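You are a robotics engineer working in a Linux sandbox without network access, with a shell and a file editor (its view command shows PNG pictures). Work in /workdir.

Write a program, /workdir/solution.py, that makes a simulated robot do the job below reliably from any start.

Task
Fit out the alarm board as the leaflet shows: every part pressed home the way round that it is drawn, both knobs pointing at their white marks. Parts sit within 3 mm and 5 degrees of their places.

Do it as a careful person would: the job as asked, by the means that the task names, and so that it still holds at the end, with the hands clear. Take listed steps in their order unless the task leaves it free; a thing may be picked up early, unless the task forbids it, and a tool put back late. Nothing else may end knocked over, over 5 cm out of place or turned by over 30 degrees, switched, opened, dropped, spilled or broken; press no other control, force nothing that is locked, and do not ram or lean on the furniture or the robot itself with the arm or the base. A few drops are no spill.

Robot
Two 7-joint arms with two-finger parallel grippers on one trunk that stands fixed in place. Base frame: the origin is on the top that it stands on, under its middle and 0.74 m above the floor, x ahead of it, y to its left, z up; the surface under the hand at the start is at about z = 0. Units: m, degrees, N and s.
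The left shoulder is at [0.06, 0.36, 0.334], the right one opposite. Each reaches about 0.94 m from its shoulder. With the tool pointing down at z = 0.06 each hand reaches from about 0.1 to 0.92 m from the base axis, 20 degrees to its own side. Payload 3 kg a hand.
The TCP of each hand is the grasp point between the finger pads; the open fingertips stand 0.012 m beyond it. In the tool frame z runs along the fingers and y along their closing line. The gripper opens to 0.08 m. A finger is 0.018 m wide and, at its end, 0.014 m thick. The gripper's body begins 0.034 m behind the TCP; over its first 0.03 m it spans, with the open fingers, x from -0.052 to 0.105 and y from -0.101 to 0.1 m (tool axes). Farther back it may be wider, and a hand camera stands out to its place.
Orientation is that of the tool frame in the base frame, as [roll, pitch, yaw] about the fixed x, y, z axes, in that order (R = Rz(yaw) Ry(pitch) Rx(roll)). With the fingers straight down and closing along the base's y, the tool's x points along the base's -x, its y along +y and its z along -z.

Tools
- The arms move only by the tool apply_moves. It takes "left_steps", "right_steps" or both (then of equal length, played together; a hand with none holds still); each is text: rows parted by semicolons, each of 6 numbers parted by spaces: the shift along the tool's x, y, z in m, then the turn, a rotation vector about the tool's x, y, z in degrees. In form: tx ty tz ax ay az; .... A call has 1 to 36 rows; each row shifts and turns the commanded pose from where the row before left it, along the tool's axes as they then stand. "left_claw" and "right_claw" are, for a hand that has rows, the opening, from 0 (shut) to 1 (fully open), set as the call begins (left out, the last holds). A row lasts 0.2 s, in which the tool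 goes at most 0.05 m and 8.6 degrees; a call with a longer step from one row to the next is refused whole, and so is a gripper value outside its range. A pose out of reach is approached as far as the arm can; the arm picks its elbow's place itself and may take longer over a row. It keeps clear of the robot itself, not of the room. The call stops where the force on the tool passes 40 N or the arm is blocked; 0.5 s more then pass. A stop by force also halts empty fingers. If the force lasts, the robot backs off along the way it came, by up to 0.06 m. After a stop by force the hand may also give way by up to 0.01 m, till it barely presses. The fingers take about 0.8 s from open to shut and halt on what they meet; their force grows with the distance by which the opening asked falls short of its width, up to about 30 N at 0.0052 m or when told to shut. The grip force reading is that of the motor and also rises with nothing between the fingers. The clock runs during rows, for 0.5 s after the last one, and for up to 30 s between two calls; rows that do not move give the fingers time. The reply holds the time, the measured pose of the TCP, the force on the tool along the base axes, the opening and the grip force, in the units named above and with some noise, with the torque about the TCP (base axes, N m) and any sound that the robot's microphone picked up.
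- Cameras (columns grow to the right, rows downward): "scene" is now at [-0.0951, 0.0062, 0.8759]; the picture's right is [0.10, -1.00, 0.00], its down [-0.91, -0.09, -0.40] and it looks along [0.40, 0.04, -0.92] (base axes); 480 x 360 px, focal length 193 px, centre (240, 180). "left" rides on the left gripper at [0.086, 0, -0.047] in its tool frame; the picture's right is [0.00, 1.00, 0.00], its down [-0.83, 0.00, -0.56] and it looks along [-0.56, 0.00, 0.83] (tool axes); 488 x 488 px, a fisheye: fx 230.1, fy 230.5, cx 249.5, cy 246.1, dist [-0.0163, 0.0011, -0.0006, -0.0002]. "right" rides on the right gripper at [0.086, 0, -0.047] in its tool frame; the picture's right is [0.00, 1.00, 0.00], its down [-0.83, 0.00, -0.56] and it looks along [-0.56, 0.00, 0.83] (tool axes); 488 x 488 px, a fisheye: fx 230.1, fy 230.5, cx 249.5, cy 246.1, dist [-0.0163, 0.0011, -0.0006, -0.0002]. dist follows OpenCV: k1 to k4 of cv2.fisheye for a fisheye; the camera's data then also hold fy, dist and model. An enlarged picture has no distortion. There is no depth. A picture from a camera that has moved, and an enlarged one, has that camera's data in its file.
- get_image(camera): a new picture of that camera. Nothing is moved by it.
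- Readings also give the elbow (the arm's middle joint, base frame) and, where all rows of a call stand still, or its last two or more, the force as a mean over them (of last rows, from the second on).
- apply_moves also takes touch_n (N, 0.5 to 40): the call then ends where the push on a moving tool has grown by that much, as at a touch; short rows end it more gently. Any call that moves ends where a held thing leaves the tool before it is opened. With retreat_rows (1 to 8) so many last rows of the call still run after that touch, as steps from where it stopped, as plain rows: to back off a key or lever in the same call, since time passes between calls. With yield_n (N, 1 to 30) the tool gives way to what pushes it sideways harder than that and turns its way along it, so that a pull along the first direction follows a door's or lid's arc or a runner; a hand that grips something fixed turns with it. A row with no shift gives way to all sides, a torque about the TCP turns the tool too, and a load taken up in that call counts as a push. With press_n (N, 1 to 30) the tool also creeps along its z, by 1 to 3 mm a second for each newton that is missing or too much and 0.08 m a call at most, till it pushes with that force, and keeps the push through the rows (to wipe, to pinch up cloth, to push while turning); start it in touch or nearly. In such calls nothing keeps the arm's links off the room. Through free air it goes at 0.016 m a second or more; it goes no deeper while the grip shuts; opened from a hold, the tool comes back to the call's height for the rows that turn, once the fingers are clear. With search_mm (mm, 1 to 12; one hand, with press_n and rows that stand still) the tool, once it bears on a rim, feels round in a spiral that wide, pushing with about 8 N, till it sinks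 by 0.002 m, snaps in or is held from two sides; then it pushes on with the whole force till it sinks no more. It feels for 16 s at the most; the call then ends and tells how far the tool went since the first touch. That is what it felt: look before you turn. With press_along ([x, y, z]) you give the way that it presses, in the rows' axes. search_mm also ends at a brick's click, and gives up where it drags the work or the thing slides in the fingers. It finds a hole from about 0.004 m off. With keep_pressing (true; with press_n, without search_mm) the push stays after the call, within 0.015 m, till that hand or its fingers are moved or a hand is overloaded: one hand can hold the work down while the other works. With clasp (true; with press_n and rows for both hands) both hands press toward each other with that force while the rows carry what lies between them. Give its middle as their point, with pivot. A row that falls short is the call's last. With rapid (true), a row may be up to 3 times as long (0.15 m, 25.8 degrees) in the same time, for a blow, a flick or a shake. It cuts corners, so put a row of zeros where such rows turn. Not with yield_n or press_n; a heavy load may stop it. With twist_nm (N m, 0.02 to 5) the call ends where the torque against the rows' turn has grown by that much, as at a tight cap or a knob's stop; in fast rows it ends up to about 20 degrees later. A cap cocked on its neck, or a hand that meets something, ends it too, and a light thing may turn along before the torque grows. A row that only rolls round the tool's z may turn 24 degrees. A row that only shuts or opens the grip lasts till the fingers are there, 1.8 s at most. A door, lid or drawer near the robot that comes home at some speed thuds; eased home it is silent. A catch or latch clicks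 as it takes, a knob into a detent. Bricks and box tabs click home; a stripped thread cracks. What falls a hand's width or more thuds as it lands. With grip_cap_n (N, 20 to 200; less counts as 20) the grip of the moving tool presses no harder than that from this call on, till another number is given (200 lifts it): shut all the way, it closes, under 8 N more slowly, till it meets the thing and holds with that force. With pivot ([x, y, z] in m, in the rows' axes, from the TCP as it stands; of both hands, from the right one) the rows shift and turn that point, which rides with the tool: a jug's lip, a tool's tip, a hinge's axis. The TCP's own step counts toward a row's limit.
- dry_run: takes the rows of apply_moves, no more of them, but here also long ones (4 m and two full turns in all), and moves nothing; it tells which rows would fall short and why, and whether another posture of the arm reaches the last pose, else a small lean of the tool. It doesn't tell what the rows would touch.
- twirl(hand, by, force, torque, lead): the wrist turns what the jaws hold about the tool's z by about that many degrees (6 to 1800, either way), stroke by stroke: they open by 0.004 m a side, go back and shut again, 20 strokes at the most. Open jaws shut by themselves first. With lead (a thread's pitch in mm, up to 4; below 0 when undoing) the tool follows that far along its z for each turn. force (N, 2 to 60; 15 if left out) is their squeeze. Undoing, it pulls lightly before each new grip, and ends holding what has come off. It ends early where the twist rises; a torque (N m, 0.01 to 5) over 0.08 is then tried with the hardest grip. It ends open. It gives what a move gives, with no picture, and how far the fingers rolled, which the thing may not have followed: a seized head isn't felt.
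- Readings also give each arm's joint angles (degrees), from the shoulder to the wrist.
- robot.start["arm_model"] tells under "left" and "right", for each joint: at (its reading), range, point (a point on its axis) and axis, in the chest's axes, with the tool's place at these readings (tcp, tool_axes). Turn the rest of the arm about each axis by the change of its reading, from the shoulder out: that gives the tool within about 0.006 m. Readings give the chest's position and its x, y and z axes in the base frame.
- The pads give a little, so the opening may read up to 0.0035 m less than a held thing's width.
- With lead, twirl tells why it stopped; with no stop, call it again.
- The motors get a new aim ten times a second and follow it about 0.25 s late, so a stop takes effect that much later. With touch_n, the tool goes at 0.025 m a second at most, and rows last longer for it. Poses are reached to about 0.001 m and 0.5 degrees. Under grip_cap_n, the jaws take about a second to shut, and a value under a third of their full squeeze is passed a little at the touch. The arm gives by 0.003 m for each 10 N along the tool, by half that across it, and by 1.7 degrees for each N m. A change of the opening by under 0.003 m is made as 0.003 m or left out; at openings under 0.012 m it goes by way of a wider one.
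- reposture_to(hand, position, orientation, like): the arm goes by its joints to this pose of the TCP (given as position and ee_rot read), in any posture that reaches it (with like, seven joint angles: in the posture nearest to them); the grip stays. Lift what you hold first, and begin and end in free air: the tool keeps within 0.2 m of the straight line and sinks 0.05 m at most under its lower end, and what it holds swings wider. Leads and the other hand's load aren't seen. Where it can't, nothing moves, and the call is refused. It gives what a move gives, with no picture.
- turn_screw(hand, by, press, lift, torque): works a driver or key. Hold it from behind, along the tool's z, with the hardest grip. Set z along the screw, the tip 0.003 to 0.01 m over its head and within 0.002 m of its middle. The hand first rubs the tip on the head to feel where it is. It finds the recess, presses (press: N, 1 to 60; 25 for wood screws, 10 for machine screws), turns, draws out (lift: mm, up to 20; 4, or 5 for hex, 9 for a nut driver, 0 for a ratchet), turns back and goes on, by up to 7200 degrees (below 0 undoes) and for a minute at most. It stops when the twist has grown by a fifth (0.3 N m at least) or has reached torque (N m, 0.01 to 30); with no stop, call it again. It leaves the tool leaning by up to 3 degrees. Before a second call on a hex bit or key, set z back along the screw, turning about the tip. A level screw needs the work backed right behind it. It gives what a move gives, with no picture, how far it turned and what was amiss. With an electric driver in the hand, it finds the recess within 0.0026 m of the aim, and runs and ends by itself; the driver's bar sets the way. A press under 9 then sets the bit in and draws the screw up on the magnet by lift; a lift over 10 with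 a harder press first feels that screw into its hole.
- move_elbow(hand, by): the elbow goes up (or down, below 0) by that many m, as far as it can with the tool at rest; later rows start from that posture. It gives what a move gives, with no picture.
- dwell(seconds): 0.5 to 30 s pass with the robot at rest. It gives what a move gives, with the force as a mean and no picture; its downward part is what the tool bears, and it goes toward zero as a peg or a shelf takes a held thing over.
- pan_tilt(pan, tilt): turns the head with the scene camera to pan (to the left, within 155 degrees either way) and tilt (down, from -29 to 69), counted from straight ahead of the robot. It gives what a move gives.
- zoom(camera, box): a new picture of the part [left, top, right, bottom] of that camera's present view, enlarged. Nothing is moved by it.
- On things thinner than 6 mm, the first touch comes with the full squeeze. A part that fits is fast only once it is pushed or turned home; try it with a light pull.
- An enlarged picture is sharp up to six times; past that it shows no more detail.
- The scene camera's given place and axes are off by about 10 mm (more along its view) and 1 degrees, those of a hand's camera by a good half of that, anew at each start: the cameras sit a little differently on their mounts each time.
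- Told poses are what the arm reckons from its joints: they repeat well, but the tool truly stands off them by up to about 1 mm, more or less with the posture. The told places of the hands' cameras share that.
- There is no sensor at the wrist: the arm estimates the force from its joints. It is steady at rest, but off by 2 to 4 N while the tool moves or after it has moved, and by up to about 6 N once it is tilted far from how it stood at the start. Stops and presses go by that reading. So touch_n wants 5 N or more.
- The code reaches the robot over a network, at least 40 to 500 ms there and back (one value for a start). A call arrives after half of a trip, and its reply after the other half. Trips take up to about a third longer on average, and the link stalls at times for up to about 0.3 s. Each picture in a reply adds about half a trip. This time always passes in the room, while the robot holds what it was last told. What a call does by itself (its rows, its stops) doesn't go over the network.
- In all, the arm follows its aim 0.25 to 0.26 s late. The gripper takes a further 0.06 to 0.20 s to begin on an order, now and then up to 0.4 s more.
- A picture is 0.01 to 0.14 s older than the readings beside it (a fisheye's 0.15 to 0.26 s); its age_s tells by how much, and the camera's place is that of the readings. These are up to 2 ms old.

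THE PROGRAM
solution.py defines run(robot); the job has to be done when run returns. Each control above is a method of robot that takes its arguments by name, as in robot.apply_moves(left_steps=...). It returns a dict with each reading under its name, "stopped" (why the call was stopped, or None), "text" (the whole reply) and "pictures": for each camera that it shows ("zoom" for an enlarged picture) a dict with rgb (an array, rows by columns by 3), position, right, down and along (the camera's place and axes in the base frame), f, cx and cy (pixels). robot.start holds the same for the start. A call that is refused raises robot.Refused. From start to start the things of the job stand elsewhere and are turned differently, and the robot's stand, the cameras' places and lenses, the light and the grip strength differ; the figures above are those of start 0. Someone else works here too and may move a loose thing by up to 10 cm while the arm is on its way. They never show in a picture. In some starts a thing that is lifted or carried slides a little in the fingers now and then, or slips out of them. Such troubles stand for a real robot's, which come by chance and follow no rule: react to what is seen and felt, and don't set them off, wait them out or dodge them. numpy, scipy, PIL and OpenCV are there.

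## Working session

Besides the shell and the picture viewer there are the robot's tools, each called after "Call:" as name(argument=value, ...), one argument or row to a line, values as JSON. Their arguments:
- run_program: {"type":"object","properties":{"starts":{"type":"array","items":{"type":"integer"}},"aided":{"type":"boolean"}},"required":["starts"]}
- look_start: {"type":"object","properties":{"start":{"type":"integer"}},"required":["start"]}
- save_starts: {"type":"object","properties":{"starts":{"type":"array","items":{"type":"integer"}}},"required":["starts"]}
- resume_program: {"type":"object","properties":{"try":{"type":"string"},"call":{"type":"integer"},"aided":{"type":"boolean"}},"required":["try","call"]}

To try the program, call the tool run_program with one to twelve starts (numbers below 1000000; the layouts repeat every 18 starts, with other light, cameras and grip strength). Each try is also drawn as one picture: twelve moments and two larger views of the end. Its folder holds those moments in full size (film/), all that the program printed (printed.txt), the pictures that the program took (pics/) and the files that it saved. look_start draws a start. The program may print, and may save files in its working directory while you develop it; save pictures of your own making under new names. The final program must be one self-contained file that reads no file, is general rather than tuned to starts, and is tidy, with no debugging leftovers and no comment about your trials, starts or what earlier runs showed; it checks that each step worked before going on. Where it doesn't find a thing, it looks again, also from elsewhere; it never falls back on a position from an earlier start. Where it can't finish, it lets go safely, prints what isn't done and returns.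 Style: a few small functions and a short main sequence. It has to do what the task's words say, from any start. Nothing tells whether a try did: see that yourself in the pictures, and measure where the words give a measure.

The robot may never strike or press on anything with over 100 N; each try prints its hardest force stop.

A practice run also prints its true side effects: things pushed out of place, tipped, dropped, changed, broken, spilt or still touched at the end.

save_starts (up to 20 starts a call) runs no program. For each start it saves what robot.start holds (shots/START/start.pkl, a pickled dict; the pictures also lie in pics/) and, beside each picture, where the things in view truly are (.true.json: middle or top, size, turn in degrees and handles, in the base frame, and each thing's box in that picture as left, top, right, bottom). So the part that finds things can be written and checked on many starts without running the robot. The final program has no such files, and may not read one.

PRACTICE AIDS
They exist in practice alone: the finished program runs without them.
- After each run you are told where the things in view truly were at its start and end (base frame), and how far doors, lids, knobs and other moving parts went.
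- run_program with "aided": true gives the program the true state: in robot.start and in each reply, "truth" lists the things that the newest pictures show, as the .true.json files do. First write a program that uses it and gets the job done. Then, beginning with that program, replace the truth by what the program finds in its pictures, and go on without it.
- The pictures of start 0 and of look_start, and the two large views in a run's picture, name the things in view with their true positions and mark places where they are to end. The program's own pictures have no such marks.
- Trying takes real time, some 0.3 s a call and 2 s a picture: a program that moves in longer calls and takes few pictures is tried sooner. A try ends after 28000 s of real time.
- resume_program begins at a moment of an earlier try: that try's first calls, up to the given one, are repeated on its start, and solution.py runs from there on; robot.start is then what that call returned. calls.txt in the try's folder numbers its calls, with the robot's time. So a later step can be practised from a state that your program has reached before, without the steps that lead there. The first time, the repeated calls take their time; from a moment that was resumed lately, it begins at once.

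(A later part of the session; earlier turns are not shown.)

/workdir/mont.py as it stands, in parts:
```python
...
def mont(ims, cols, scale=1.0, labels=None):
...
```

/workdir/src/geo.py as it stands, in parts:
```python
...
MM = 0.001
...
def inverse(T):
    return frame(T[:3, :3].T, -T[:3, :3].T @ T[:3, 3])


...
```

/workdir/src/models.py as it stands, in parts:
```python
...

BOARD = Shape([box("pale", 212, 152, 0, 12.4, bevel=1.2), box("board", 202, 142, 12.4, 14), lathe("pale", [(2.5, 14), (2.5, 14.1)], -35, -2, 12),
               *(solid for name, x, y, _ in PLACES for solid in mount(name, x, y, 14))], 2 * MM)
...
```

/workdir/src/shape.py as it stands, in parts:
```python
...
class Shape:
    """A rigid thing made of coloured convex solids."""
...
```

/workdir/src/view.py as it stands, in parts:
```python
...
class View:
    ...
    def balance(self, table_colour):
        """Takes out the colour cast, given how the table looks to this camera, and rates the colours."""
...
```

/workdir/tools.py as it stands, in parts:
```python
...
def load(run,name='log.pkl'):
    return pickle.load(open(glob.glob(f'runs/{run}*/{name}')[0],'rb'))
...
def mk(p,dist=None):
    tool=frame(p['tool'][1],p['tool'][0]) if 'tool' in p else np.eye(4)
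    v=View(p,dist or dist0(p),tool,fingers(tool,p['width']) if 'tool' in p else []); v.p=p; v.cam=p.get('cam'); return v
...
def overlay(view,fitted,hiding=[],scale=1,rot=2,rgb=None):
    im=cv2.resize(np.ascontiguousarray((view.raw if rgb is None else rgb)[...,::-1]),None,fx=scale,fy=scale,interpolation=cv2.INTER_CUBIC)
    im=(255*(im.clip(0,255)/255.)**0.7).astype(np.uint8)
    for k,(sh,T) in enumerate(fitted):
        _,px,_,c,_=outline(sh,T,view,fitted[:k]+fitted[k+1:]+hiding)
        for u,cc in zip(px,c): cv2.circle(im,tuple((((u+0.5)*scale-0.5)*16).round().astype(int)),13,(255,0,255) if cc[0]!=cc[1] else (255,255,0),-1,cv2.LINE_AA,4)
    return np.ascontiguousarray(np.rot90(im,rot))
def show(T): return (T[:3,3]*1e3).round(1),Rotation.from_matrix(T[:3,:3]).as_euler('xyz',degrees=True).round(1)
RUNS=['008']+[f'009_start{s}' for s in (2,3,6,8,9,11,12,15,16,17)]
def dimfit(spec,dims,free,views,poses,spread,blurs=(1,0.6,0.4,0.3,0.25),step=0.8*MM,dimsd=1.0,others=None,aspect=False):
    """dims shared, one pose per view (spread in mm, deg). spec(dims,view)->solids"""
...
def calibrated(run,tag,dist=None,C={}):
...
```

```bash
cd /workdir && sed -i 's/box("pale", 212, 152, 0, 12.4, bevel=1.2), box("board", 202, 142, 12.4, 14)/box("board", 202, 142, 12.4, 14)/' src/models.py && python3 t9.py | cut -c1-150 | awk '/scene/{printf "%s\n", substr($0,1,40)} /rms/{print}' | head -40
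cat > t12.py <<'E'
from tools import *
V=[v for run in RUNS for v in calibrated(run,'fingers',0.1)]
cal,tc,B0=pickle.load(open('tmp/cal0.pkl','rb'))
def mk0(p,**k):
    v=mk(p,**k).balance(tc[p['cam']]); v.pose=v.tool@cal[v.cam]@inverse(v.tool)@v.told; return v
V0=[mk0(load('010')[i],dist=0.1) for i in (1,25,29)]
for v in V+V0: v.fingers=[]
d=dict(x0=-8.75,x1=8.75,t=8.5,t1=8.5,z0=-5.5,z1=11.3,i=0.0,o=12.)
def spec(d,v):
    w=v.p['width']*500; out=[]
    for g in(-1,1):
        out+=[('black',np.array([[x,g*(w+y),z] for x in(d['x0'],d['x1']) for y,z in((d['i'],d['z0']),(d['t'],d['z0']),(d['i'],d['z1']),(d['t1'],d['z1']))])*MM)]
        out+=[('pale',np.array([[x,g*(w+y),z] for x in(d['x0'],d['x1']) for y,z in((d['t'],d['z0']),(d['o']+1.5,d['z0']),(d['o'],d['z1']),(d['t1'],d['z1']))])*MM)]
    return out
d0,P=dimfit(spec,d,['t','t1','z0','z1','x0','x1','o'],V0,[v.tool for v in V0],[.2,.2,.2,.1,.1,.1],blurs=(1,.6,.4,.3,.2,.15))
d,P=dimfit(spec,d,[],V,[v.tool for v in V],[2,2,2,.3,.3,.3],blurs=(2,1.5,1,.6,.4))
d,P=dimfit(spec,d,list(d),V,P,[1,1,1,.3,.3,.3],blurs=(1,.6,.4,.3,.25,.25))
E=np.array([np.r_[show(inverse(v.tool)@p)] for v,p in zip(V,P)]); print(E.mean(0),E.std(0)); print(E[:,:3].T)
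cv2.imwrite('tmp/a.png',mont([overlay(v,[(Shape(spec(d,v)),p)],scale=3)[800:1300] for v,p in list(zip(V,P))[:3]],1,1))
E
python3 t12.py
```

```text
008 scene [0.29 0.28 0.25 0.24] (array([
   left [0.34 0.11 0.31 0.16 0.36 0.39] rms 71.97 [343.8 128.5] 49.7 pads [ 0.1 -0.7  0.2] 0.13 2.0
   right [0.39 0.25 0.3  0.11 0.43 0.26 0.33 0.36] rms 78.37 [308.9 103. ] -90.7 pads [ 0.3  0.5 -0.2] 0.11 3.9
009_start2 scene [0.35 0.33 0.23 0.23] (
   left [0.71 0.81 0.32 0.14 0.34 0.37 0.28 0.13] rms 34.37 [336.2 -55.3] -70.9 pads [-0.7 -2.6 -0.9] 0.27 2.2
   right [0.75 0.82 0.6  0.82 0.45 0.38 0.68 0.8 ] rms 12.59 [333.8 -80.2] -87.6 pads [-0.7  0.7  1.2] 0.51 3.9
009_start3 scene [0.51 0.34 0.29 0.23] (
   left [0.4  0.15 0.56 0.83 0.4  0.39 0.3  0.14] rms 45.71 [331.7  26.8] -70.1 pads [0.  0.  0.2] 0.07 2.3
   right [0.46 0.2  0.3  0.17 0.57 0.81 0.67 0.83] rms 64.44 [335.4  17.8] -81.0 pads [-2.7 -0.4  0.3] 0.52 4.0
009_start6 scene [0.4  0.32 0.29 0.2 ] (
   left [0.81 0.79 0.62 0.77 0.39 0.29 0.6  0.83] rms 82.81 [381.9  89.5] 93.8 pads [-1.4  0.5  1.2] 0.52 2.2
   right [0.79 0.73 0.63 0.75 0.6  0.73 0.6  0.79] rms 0.20 [382.1  89.2] 93.1 pads [-0.1 -0.1  0.5] 0.43 3.9
009_start8 scene [0.48 0.29 0.25 0.23] (
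   left [0.39 0.15 0.61 0.82 0.65 0.84 0.37 0.13] rms 23.58 [ 358. -138.] -79.6 pads [1.4 1.3 0.8] 0.09 2.2
   right [0.36 0.13 0.63 0.84 0.34 0.29 0.32 0.17] rms 80.96 [ 387.3 -187.5] -26.9 pads [ 0.2 -0.1  0.2] 0.04 4.1
009_start9 scene [0.27 0.26 0.23 0.22] (
   left [0.77 0.82 0.59 0.81 0.67 0.82 0.64 0.78] rms 0.09 [264.6  34.3] -31.5 pads [-1.7 -0.5  1. ] 0.51 2.2
   right [0.79 0.81 0.35 0.36 0.62 0.79 0.7  0.82] rms 11.09 [266.3  31.5] -37.8 pads [-0.   3.7  3.3] 0.46 4.0
009_start11 scene [0.48 0.26 0.24 0.23] 
   left [0.78 0.84 0.56 0.83 0.64 0.85 0.69 0.81] rms 0.09 [315.9 -69.4] -89.9 pads [-2.6 -0.4  1.2] 0.52 2.2
   right [0.76 0.79 0.57 0.78 0.59 0.76 0.27 0.11] rms 43.72 [315.5 -70.1] -89.5 pads [-3.5 -0.2  0.8] 0.51 4.0
009_start12 scene [0.49 0.44 0.3  0.2 ] 
   left [0.78 0.82 0.6  0.82 0.62 0.81 0.65 0.82] rms 0.13 [259.9  19.8] -9.9 pads [-2.8 -0.4  1.4] 0.51 2.2
   right [0.79 0.77 0.63 0.81 0.36 0.17 0.65 0.79] rms 9.53 [259.6  18.7] -10.1 pads [-2.9 -0.9  0.7] 0.5 4.1
009_start15 scene [0.49 0.47 0.28 0.19] 
   left [0.78 0.78 0.6  0.8  0.65 0.77 0.68 0.76] rms 0.11 [252.2  -4.2] -11.7 pads [-2.4  0.   1. ] 0.47 2.3
   right [0.79 0.8  0.35 0.14 0.41 0.25 0.4  0.3 ] rms 91.37 [207.8 -21.8] -13.1 pads [-0. -0. -0.] 0.0 4.3
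009_start16 scene [0.57 0.38 0.3  0.28] 
   left [0.38 0.13 0.37 0.3  0.36 0.14 0.59 0.82] rms 77.88 [363.9 178.5] -147.7 pads [0.4 0.2 0.6] 0.12 2.3
   right [0.75 0.78 0.64 0.79 0.59 0.76 0.6  0.81] rms 0.13 [352.8 151.3] -179.9 pads [-2.8 -1.2  1.1] 0.48 4.2
009_start17 scene [0.32 0.24 0.23 0.21] 
   left [0.76 0.82 0.51 0.82 0.63 0.84 0.67 0.81] rms 0.17 [ 328.4 -170.9] -80.6 pads [-1.9  0.2  1.1] 0.49 2.3
   right [0.75 0.82 0.33 0.12] rms 27.79 [ 334.9 -164.1] -53.6 pads [-0.1  0.   1.8] 0.05 3.2
found 0.44 t=7.30 t1=8.75 z0=-5.20(0.27) z1=10.08(0.38) x0=-8.10(0.67) x1=9.38(0.55) o=12.15(0.11) 
found 0.46  
found 0.49 x0=-9.67(0.39) x1=9.09(0.33) t=8.43(0.20) t1=8.35(0.21) z0=-5.42(0.25) z1=8.57(0.29) i=-0.02(0.17) o=12.38(0.22) 
[ 0.75 -0.07  0.21  0.01 -0.    0.01] [1.08 1.28 1.46 0.11 0.04 0.1 ]
[[-0.3  0.5  1.3  1.9  1.5  0.6  2.2  1.9 -2.3  0.2  0.8  3.3  0.5  0.1  0.4  0.6  0.8 -0.   0.6  0.3  1.6  0.1]
 [-1.   0.7 -2.4  0.2  1.  -0.3  0.6  0.8 -3.   0.1  0.1  4.  -0.1 -0.2 -0.4 -0.7 -0.4 -0.   0.3 -0.7  0.1 -0.3]
 [-0.1 -0.1 -2.1  0.1  0.5 -1.2 -0.5 -0.7  4.9  1.1 -0.1  2.4 -0.1 -0.7 -0.1 -0.7 -0.5 -0.   0.3 -0.1 -0.6  2.9]]
```

View /workdir/tmp/a.png

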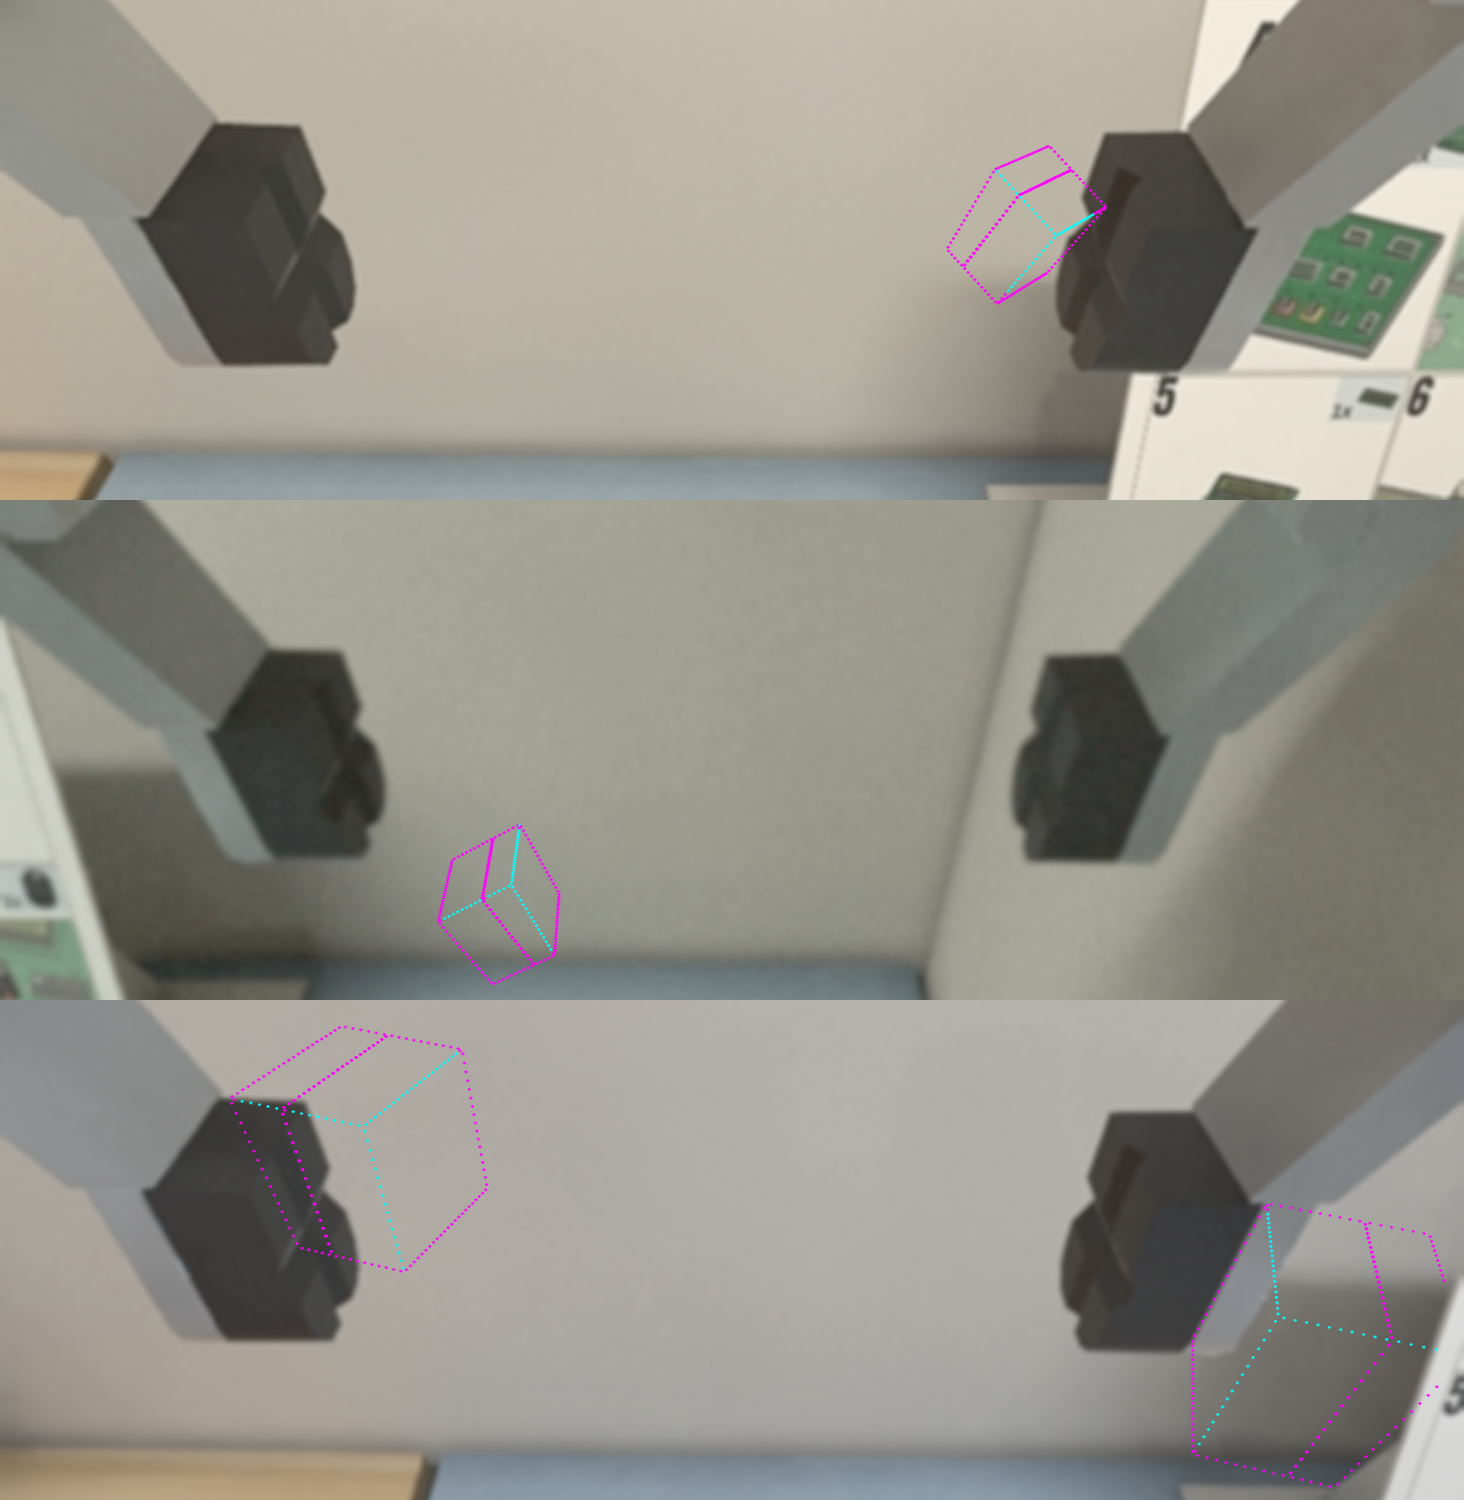

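```bash
cd /workdir && ls && wc -l src/*.py && cat src/geo.py src/shape.py src/view.py
```

```text
ba.py
base.py
cat.py
exp1.py
exp2.py
exp3.py
exp4.py
kin.py
mont.py
old
pics
runs
shots
solution.py
specs.py
src
start0
t1.py
t10.py
t11.py
t12.py
t2.py
t3.py
t4.py
t5.py
t6.py
t7.py
t8.py
t9.py
tmp
tools.py
   83 src/fit.py
   53 src/geo.py
   68 src/kinem.py
   66 src/models.py
   84 src/search.py
   96 src/shape.py
   76 src/view.py
  526 total
import itertools

import cv2
import numpy as np
from scipy import ndimage
from scipy.spatial import ConvexHull
from scipy.spatial.transform import Rotation

MM = 0.001
UP = np.array([0.0, 0.0, 1.0])


# ---------------------------------------------------------------- frames

def shift(x=0.0, y=0.0, z=0.0):
    T = np.eye(4)
    T[:3, 3] = x, y, z
    return T


def frame(rotation, position=(0, 0, 0)):
    T = shift(*position)
    T[:3, :3] = rotation
    return T


def twist(v):
    """The frame that is shifted by v[:3] and turned by the rotation vector v[3:6]."""
    return frame(cv2.Rodrigues(np.array(v[3:6], float))[0], v[:3])


def turn(axis, degrees):
    return twist(np.r_[0, 0, 0, np.radians(degrees) * np.eye(3)["xyz".index(axis)]])


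def inverse(T):
    return frame(T[:3, :3].T, -T[:3, :3].T @ T[:3, 3])


def apply(T, points):
    return np.asarray(points) @ T[:3, :3].T + T[:3, 3]


def rotvec(T):
    return Rotation.from_matrix(T[:3, :3]).as_rotvec()


def angle(T):
    return np.degrees(np.linalg.norm(rotvec(T)))


def unit(v):
    return v / np.maximum(np.linalg.norm(v, axis=-1, keepdims=True), 1e-12)
from geo import *
# ---------------------------------------------------------------- shapes

# The hue of each vivid colour and its spread, in degrees, and the span of warmth of each pale tint.
HUES = {"red": (-28, 14), "rust": (-17, 14), "orange": (0, 12), "yellow": (16, 11), "lime": (40, 14),
        "green": (92, 18), "board": (108, 18), "blue": (190, 22)}
TINTS = {"table": (-0.07, 0.06), "grey": (0.06, 0.18), "beige": (0.18, 0.45)}
COLOURS = ["black", "pale", *TINTS, *HUES]


def box(colour, length, width, low, high, x=0.0, y=0.0, bevel=0.0):
    """A box with bevelled edges, in mm."""
    half = np.array([length, width, high - low]) / 2
    corners = [np.array(signs) * (half - bevel * (1 - np.eye(3)[k]))
               for signs in itertools.product((-1, 1), repeat=3) for k in range(3 if bevel else 1)]
    return colour, (np.array(corners) + [x, y, (low + high) / 2]) * MM


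def hull(*solids):
    return solids[0][0], np.concatenate([points for _, points in solids])


def lathe(colour, profile, x=0.0, y=0.0, sides=24):
    """A round body from (radius, height) pairs, in mm."""
    around = np.arange(sides) * 2 * np.pi / sides
    return colour, np.array([[x + r * np.cos(a), y + r * np.sin(a), z] for r, z in profile for a in around]) * MM


def walls(colour, length, width, low, high, x=0.0, y=0.0, thick=2.5, chamfer=0.7):
    """Four walls around an opening that is chamfered at the top, in mm."""
    section = [(0, low), (thick, low), (thick, high - chamfer), (thick - chamfer, high), (0, high)]
    corners = [(1, 1), (-1, 1), (-1, -1), (1, -1)]
    return [(colour, np.array([[x + a * (length / 2 - inset), y + b * (width / 2 - inset), z]
                               for a, b in (corners[k], corners[k - 1]) for inset, z in section]) * MM) for k in range(4)]


class Shape:
    """A rigid thing made of coloured convex solids."""

    def __init__(self, solids, step=0.8 * MM):
        self.solids, self.patterns = solids, {}
        self.colours = np.array([COLOURS.index(colour) for colour, _ in solids])
        self.corners = np.concatenate([points for _, points in solids])
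        self.centre = (self.corners.min(0) + self.corners.max(0)) / 2
        self.radius = np.linalg.norm(self.corners - self.centre, axis=1).max()
        self.planes, self.bounds, edges = [], [], []
        for _, points in solids:
            faces = ConvexHull(points)
            self.planes.append(np.unique(faces.equations.round(7), axis=0))
            self.bounds.append((points.mean(0), np.linalg.norm(points - points.mean(0), axis=1).max()))
            for i, k in itertools.product(range(faces.nsimplex), range(3)):
                normals = faces.equations[[i, faces.neighbors[i, k]], :3]
                if i < faces.neighbors[i, k] and normals[0] @ normals[1] < 0.9999:
                    a, b = points[np.delete(faces.simplices[i], k)]
                    count = max(1, int(np.linalg.norm(b - a) / step))
                    edges += [[a + (b - a) * (j + 0.5) / count, (b - a) / count, *normals] for j in range(count)]
        self.edges = np.array(edges)

    def cast(self, origin, rays):
        """How far along each ray the shape is met, and the colour there (-1 for a miss)."""
        depth, colour = np.full(len(rays), np.inf), np.full(len(rays), -1)
        directions = unit(rays)
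        for planes, (middle, radius), own in zip(self.planes, self.bounds, self.colours):
            offset = middle - origin
            near = np.flatnonzero(offset @ offset - (directions @ offset) ** 2 < radius ** 2)
            if len(near):
                slope = planes[:, :3] @ rays[near].T + 1e-12
                reach = -(planes[:, :3] @ origin + planes[:, 3])[:, None] / slope
                enter = np.where(slope < 0, reach, 0).max(0)
                hit = (enter < np.where(slope > 0, reach, np.inf).min(0)) & (enter < depth[near])
                depth[near[hit]], colour[near[hit]] = enter[hit], own
        return depth, colour

    def pattern(self, direction):
        """Points, colours and weights that tell the shape from a direction: for each colour, in it and around it."""
        if direction not in self.patterns:
            toward, step = unit(np.array(direction, float)), max(0.6 * MM, self.radius / 60)
            span = np.arange(-self.radius - 6 * step, self.radius + 6 * step, step)
            sideways = unit(np.cross(toward, [0.37, 0.84, 0.4]))
            rays = (span[:, None, None] * sideways + span[:, None] * np.cross(toward, sideways) - toward).reshape(-1, 3)
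            depth, seen = self.cast(self.centre + toward, rays)
            points = self.centre + toward + rays * np.where(seen < 0, 1, depth)[:, None]
            chosen, total = [], 0
            for colour in np.unique(seen[seen >= 0]):
                inside = seen == colour
                around = ndimage.distance_transform_edt(~inside.reshape(len(span), -1)).ravel() < 5.5
                around &= ~inside & ((seen >= 0) | (COLOURS[colour] != "pale"))
                if min(inside.sum(), around.sum()) > 5:
                    weight = inside.sum() ** 0.6
                    total += weight
                    for sign, index in ((1, np.flatnonzero(inside)), (-1, np.flatnonzero(around))):
                        index = index[(np.arange(60) * 0.618034 % 1 * len(index)).astype(int)]
                        chosen.append((points[index], np.full(60, colour), np.full(60, sign * weight / 60)))
            points, colours, weights = map(np.concatenate, zip(*chosen))
            self.patterns[direction] = points.astype(np.float32), colours, weights / total
        return self.patterns[direction]
from shape import *
# ---------------------------------------------------------------- pictures

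TABLE_TINT = np.array([0.86, 0.98, 1.04])


def soft(x):
    return 0.5 + 0.5 * np.tanh(x)


class View:
    """A picture without distortion, with the place of its camera and how much each pixel resembles each colour."""

    def __init__(self, picture, distance, tool=np.eye(4), fingers=()):
        axes = Rotation.from_matrix(np.array([picture[name] for name in ("right", "down", "along")]).T)
        self.told = self.pose = frame(axes.as_matrix(), picture["position"])
        self.f, self.middle = picture["f"], np.array([picture["cx"], picture["cy"]]) - 0.5
        self.raw = cv2.GaussianBlur(picture["rgb"].astype(np.float32), (0, 0), 0.8)
        self.size = np.array(self.raw.shape[1::-1])
        self.scale, self.tool, self.fingers = self.f / distance, tool, list(fingers)

    def balance(self, table_colour):
        """Takes out the colour cast, given how the table looks to this camera, and rates the colours."""
        self.image = self.raw * (TABLE_TINT * table_colour.mean() / table_colour).astype(np.float32)
        light = self.image.max(2)
        red, green, blue = np.moveaxis(self.image, 2, 0) / (light + 10)
        warm, lush = red - blue, 1.155 * (green - (red + blue) / 2)
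        vivid, hue = soft((np.hypot(warm / 0.33, lush / 0.2) - 1) / 0.25), np.degrees(np.arctan2(lush, warm))
        window = np.ones((int(0.045 * self.scale) | 1,) * 2, np.uint8)
        around = cv2.morphologyEx(cv2.GaussianBlur(light, (0, 0), 1.5 * MM * self.scale), cv2.MORPH_CLOSE, window)
        dark = soft((0.58 - light / (around + 1)) / 0.12)
        warmth = np.log((red / TABLE_TINT[0] + 0.02) / (blue / TABLE_TINT[2] + 0.02))
        pale = (1 - vivid) * (1 - dark)
        self.maps = np.array([(1 - vivid) * dark, pale]
                             + [pale * soft((warmth - low) / 0.02) * soft((high - warmth) / 0.02) for low, high in TINTS.values()]
                             + [vivid * np.exp(-0.5 * (((hue - mean + 180) % 360 - 180) / spread) ** 2)
                                for mean, spread in HUES.values()], np.float32)
        self.levels = {}
        return self

    def discount(self, shape, pose, left=0.0, wholly=True):
        """Fades the colours that a known thing accounts for: all that lie on it, or just those of its solids."""
        for (_, points), colour in zip(shape.solids, shape.colours):
            seen = apply(inverse(self.pose) @ pose, points)
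            if seen[:, 2].min() > 5 * MM:
                corners = cv2.convexHull(self.project(seen).clip(-1e4, 1e4).round().astype(np.int32))
                mask = cv2.fillConvexPoly(np.zeros(self.size[::-1], np.uint8), corners, 1)
                where = np.nonzero(cv2.polylines(mask, [corners], True, 1, 3))
                rows = (slice(None) if wholly else colour, *where)
                self.maps[rows] = np.minimum(self.maps[rows], left)
        self.levels = {}

    def project(self, points):
        return points[..., :2] / np.maximum(points[..., 2:], MM) * self.f + self.middle

    def pixels(self, points):
        return self.project(apply(inverse(self.pose), points))

    def rays(self, pixels):
        return np.c_[(pixels - self.middle) / self.f, np.ones(len(pixels))]

    def shows(self, pixels, margin=0):
        return ((pixels > margin) & (pixels < self.size - 1 - margin)).all(-1)

    def sample(self, pixels, image):
        return cv2.remap(image, pixels.astype(np.float32), None, cv2.INTER_LINEAR, borderMode=cv2.BORDER_REPLICATE)

    def resembles(self, pixels, colours, blur=0.0):
        """How much pixels resemble colours, in the picture blurred by about that many metres."""
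        level = 2 ** int(np.log2(max(1, blur * self.scale)))
        if level not in self.levels:
            self.levels[level] = self.maps if level == 1 else np.array([cv2.GaussianBlur(cv2.resize(
                layer, None, fx=1 / level, fy=1 / level, interpolation=cv2.INTER_AREA), (0, 0), 0.8) for layer in self.maps])
        maps = self.levels[level]
        column, row = np.moveaxis(((pixels + 0.5) / level).clip(0, np.array(maps.shape[:0:-1]) - 1).astype(int), -1, 0)
        return maps[colours, row, column]
```

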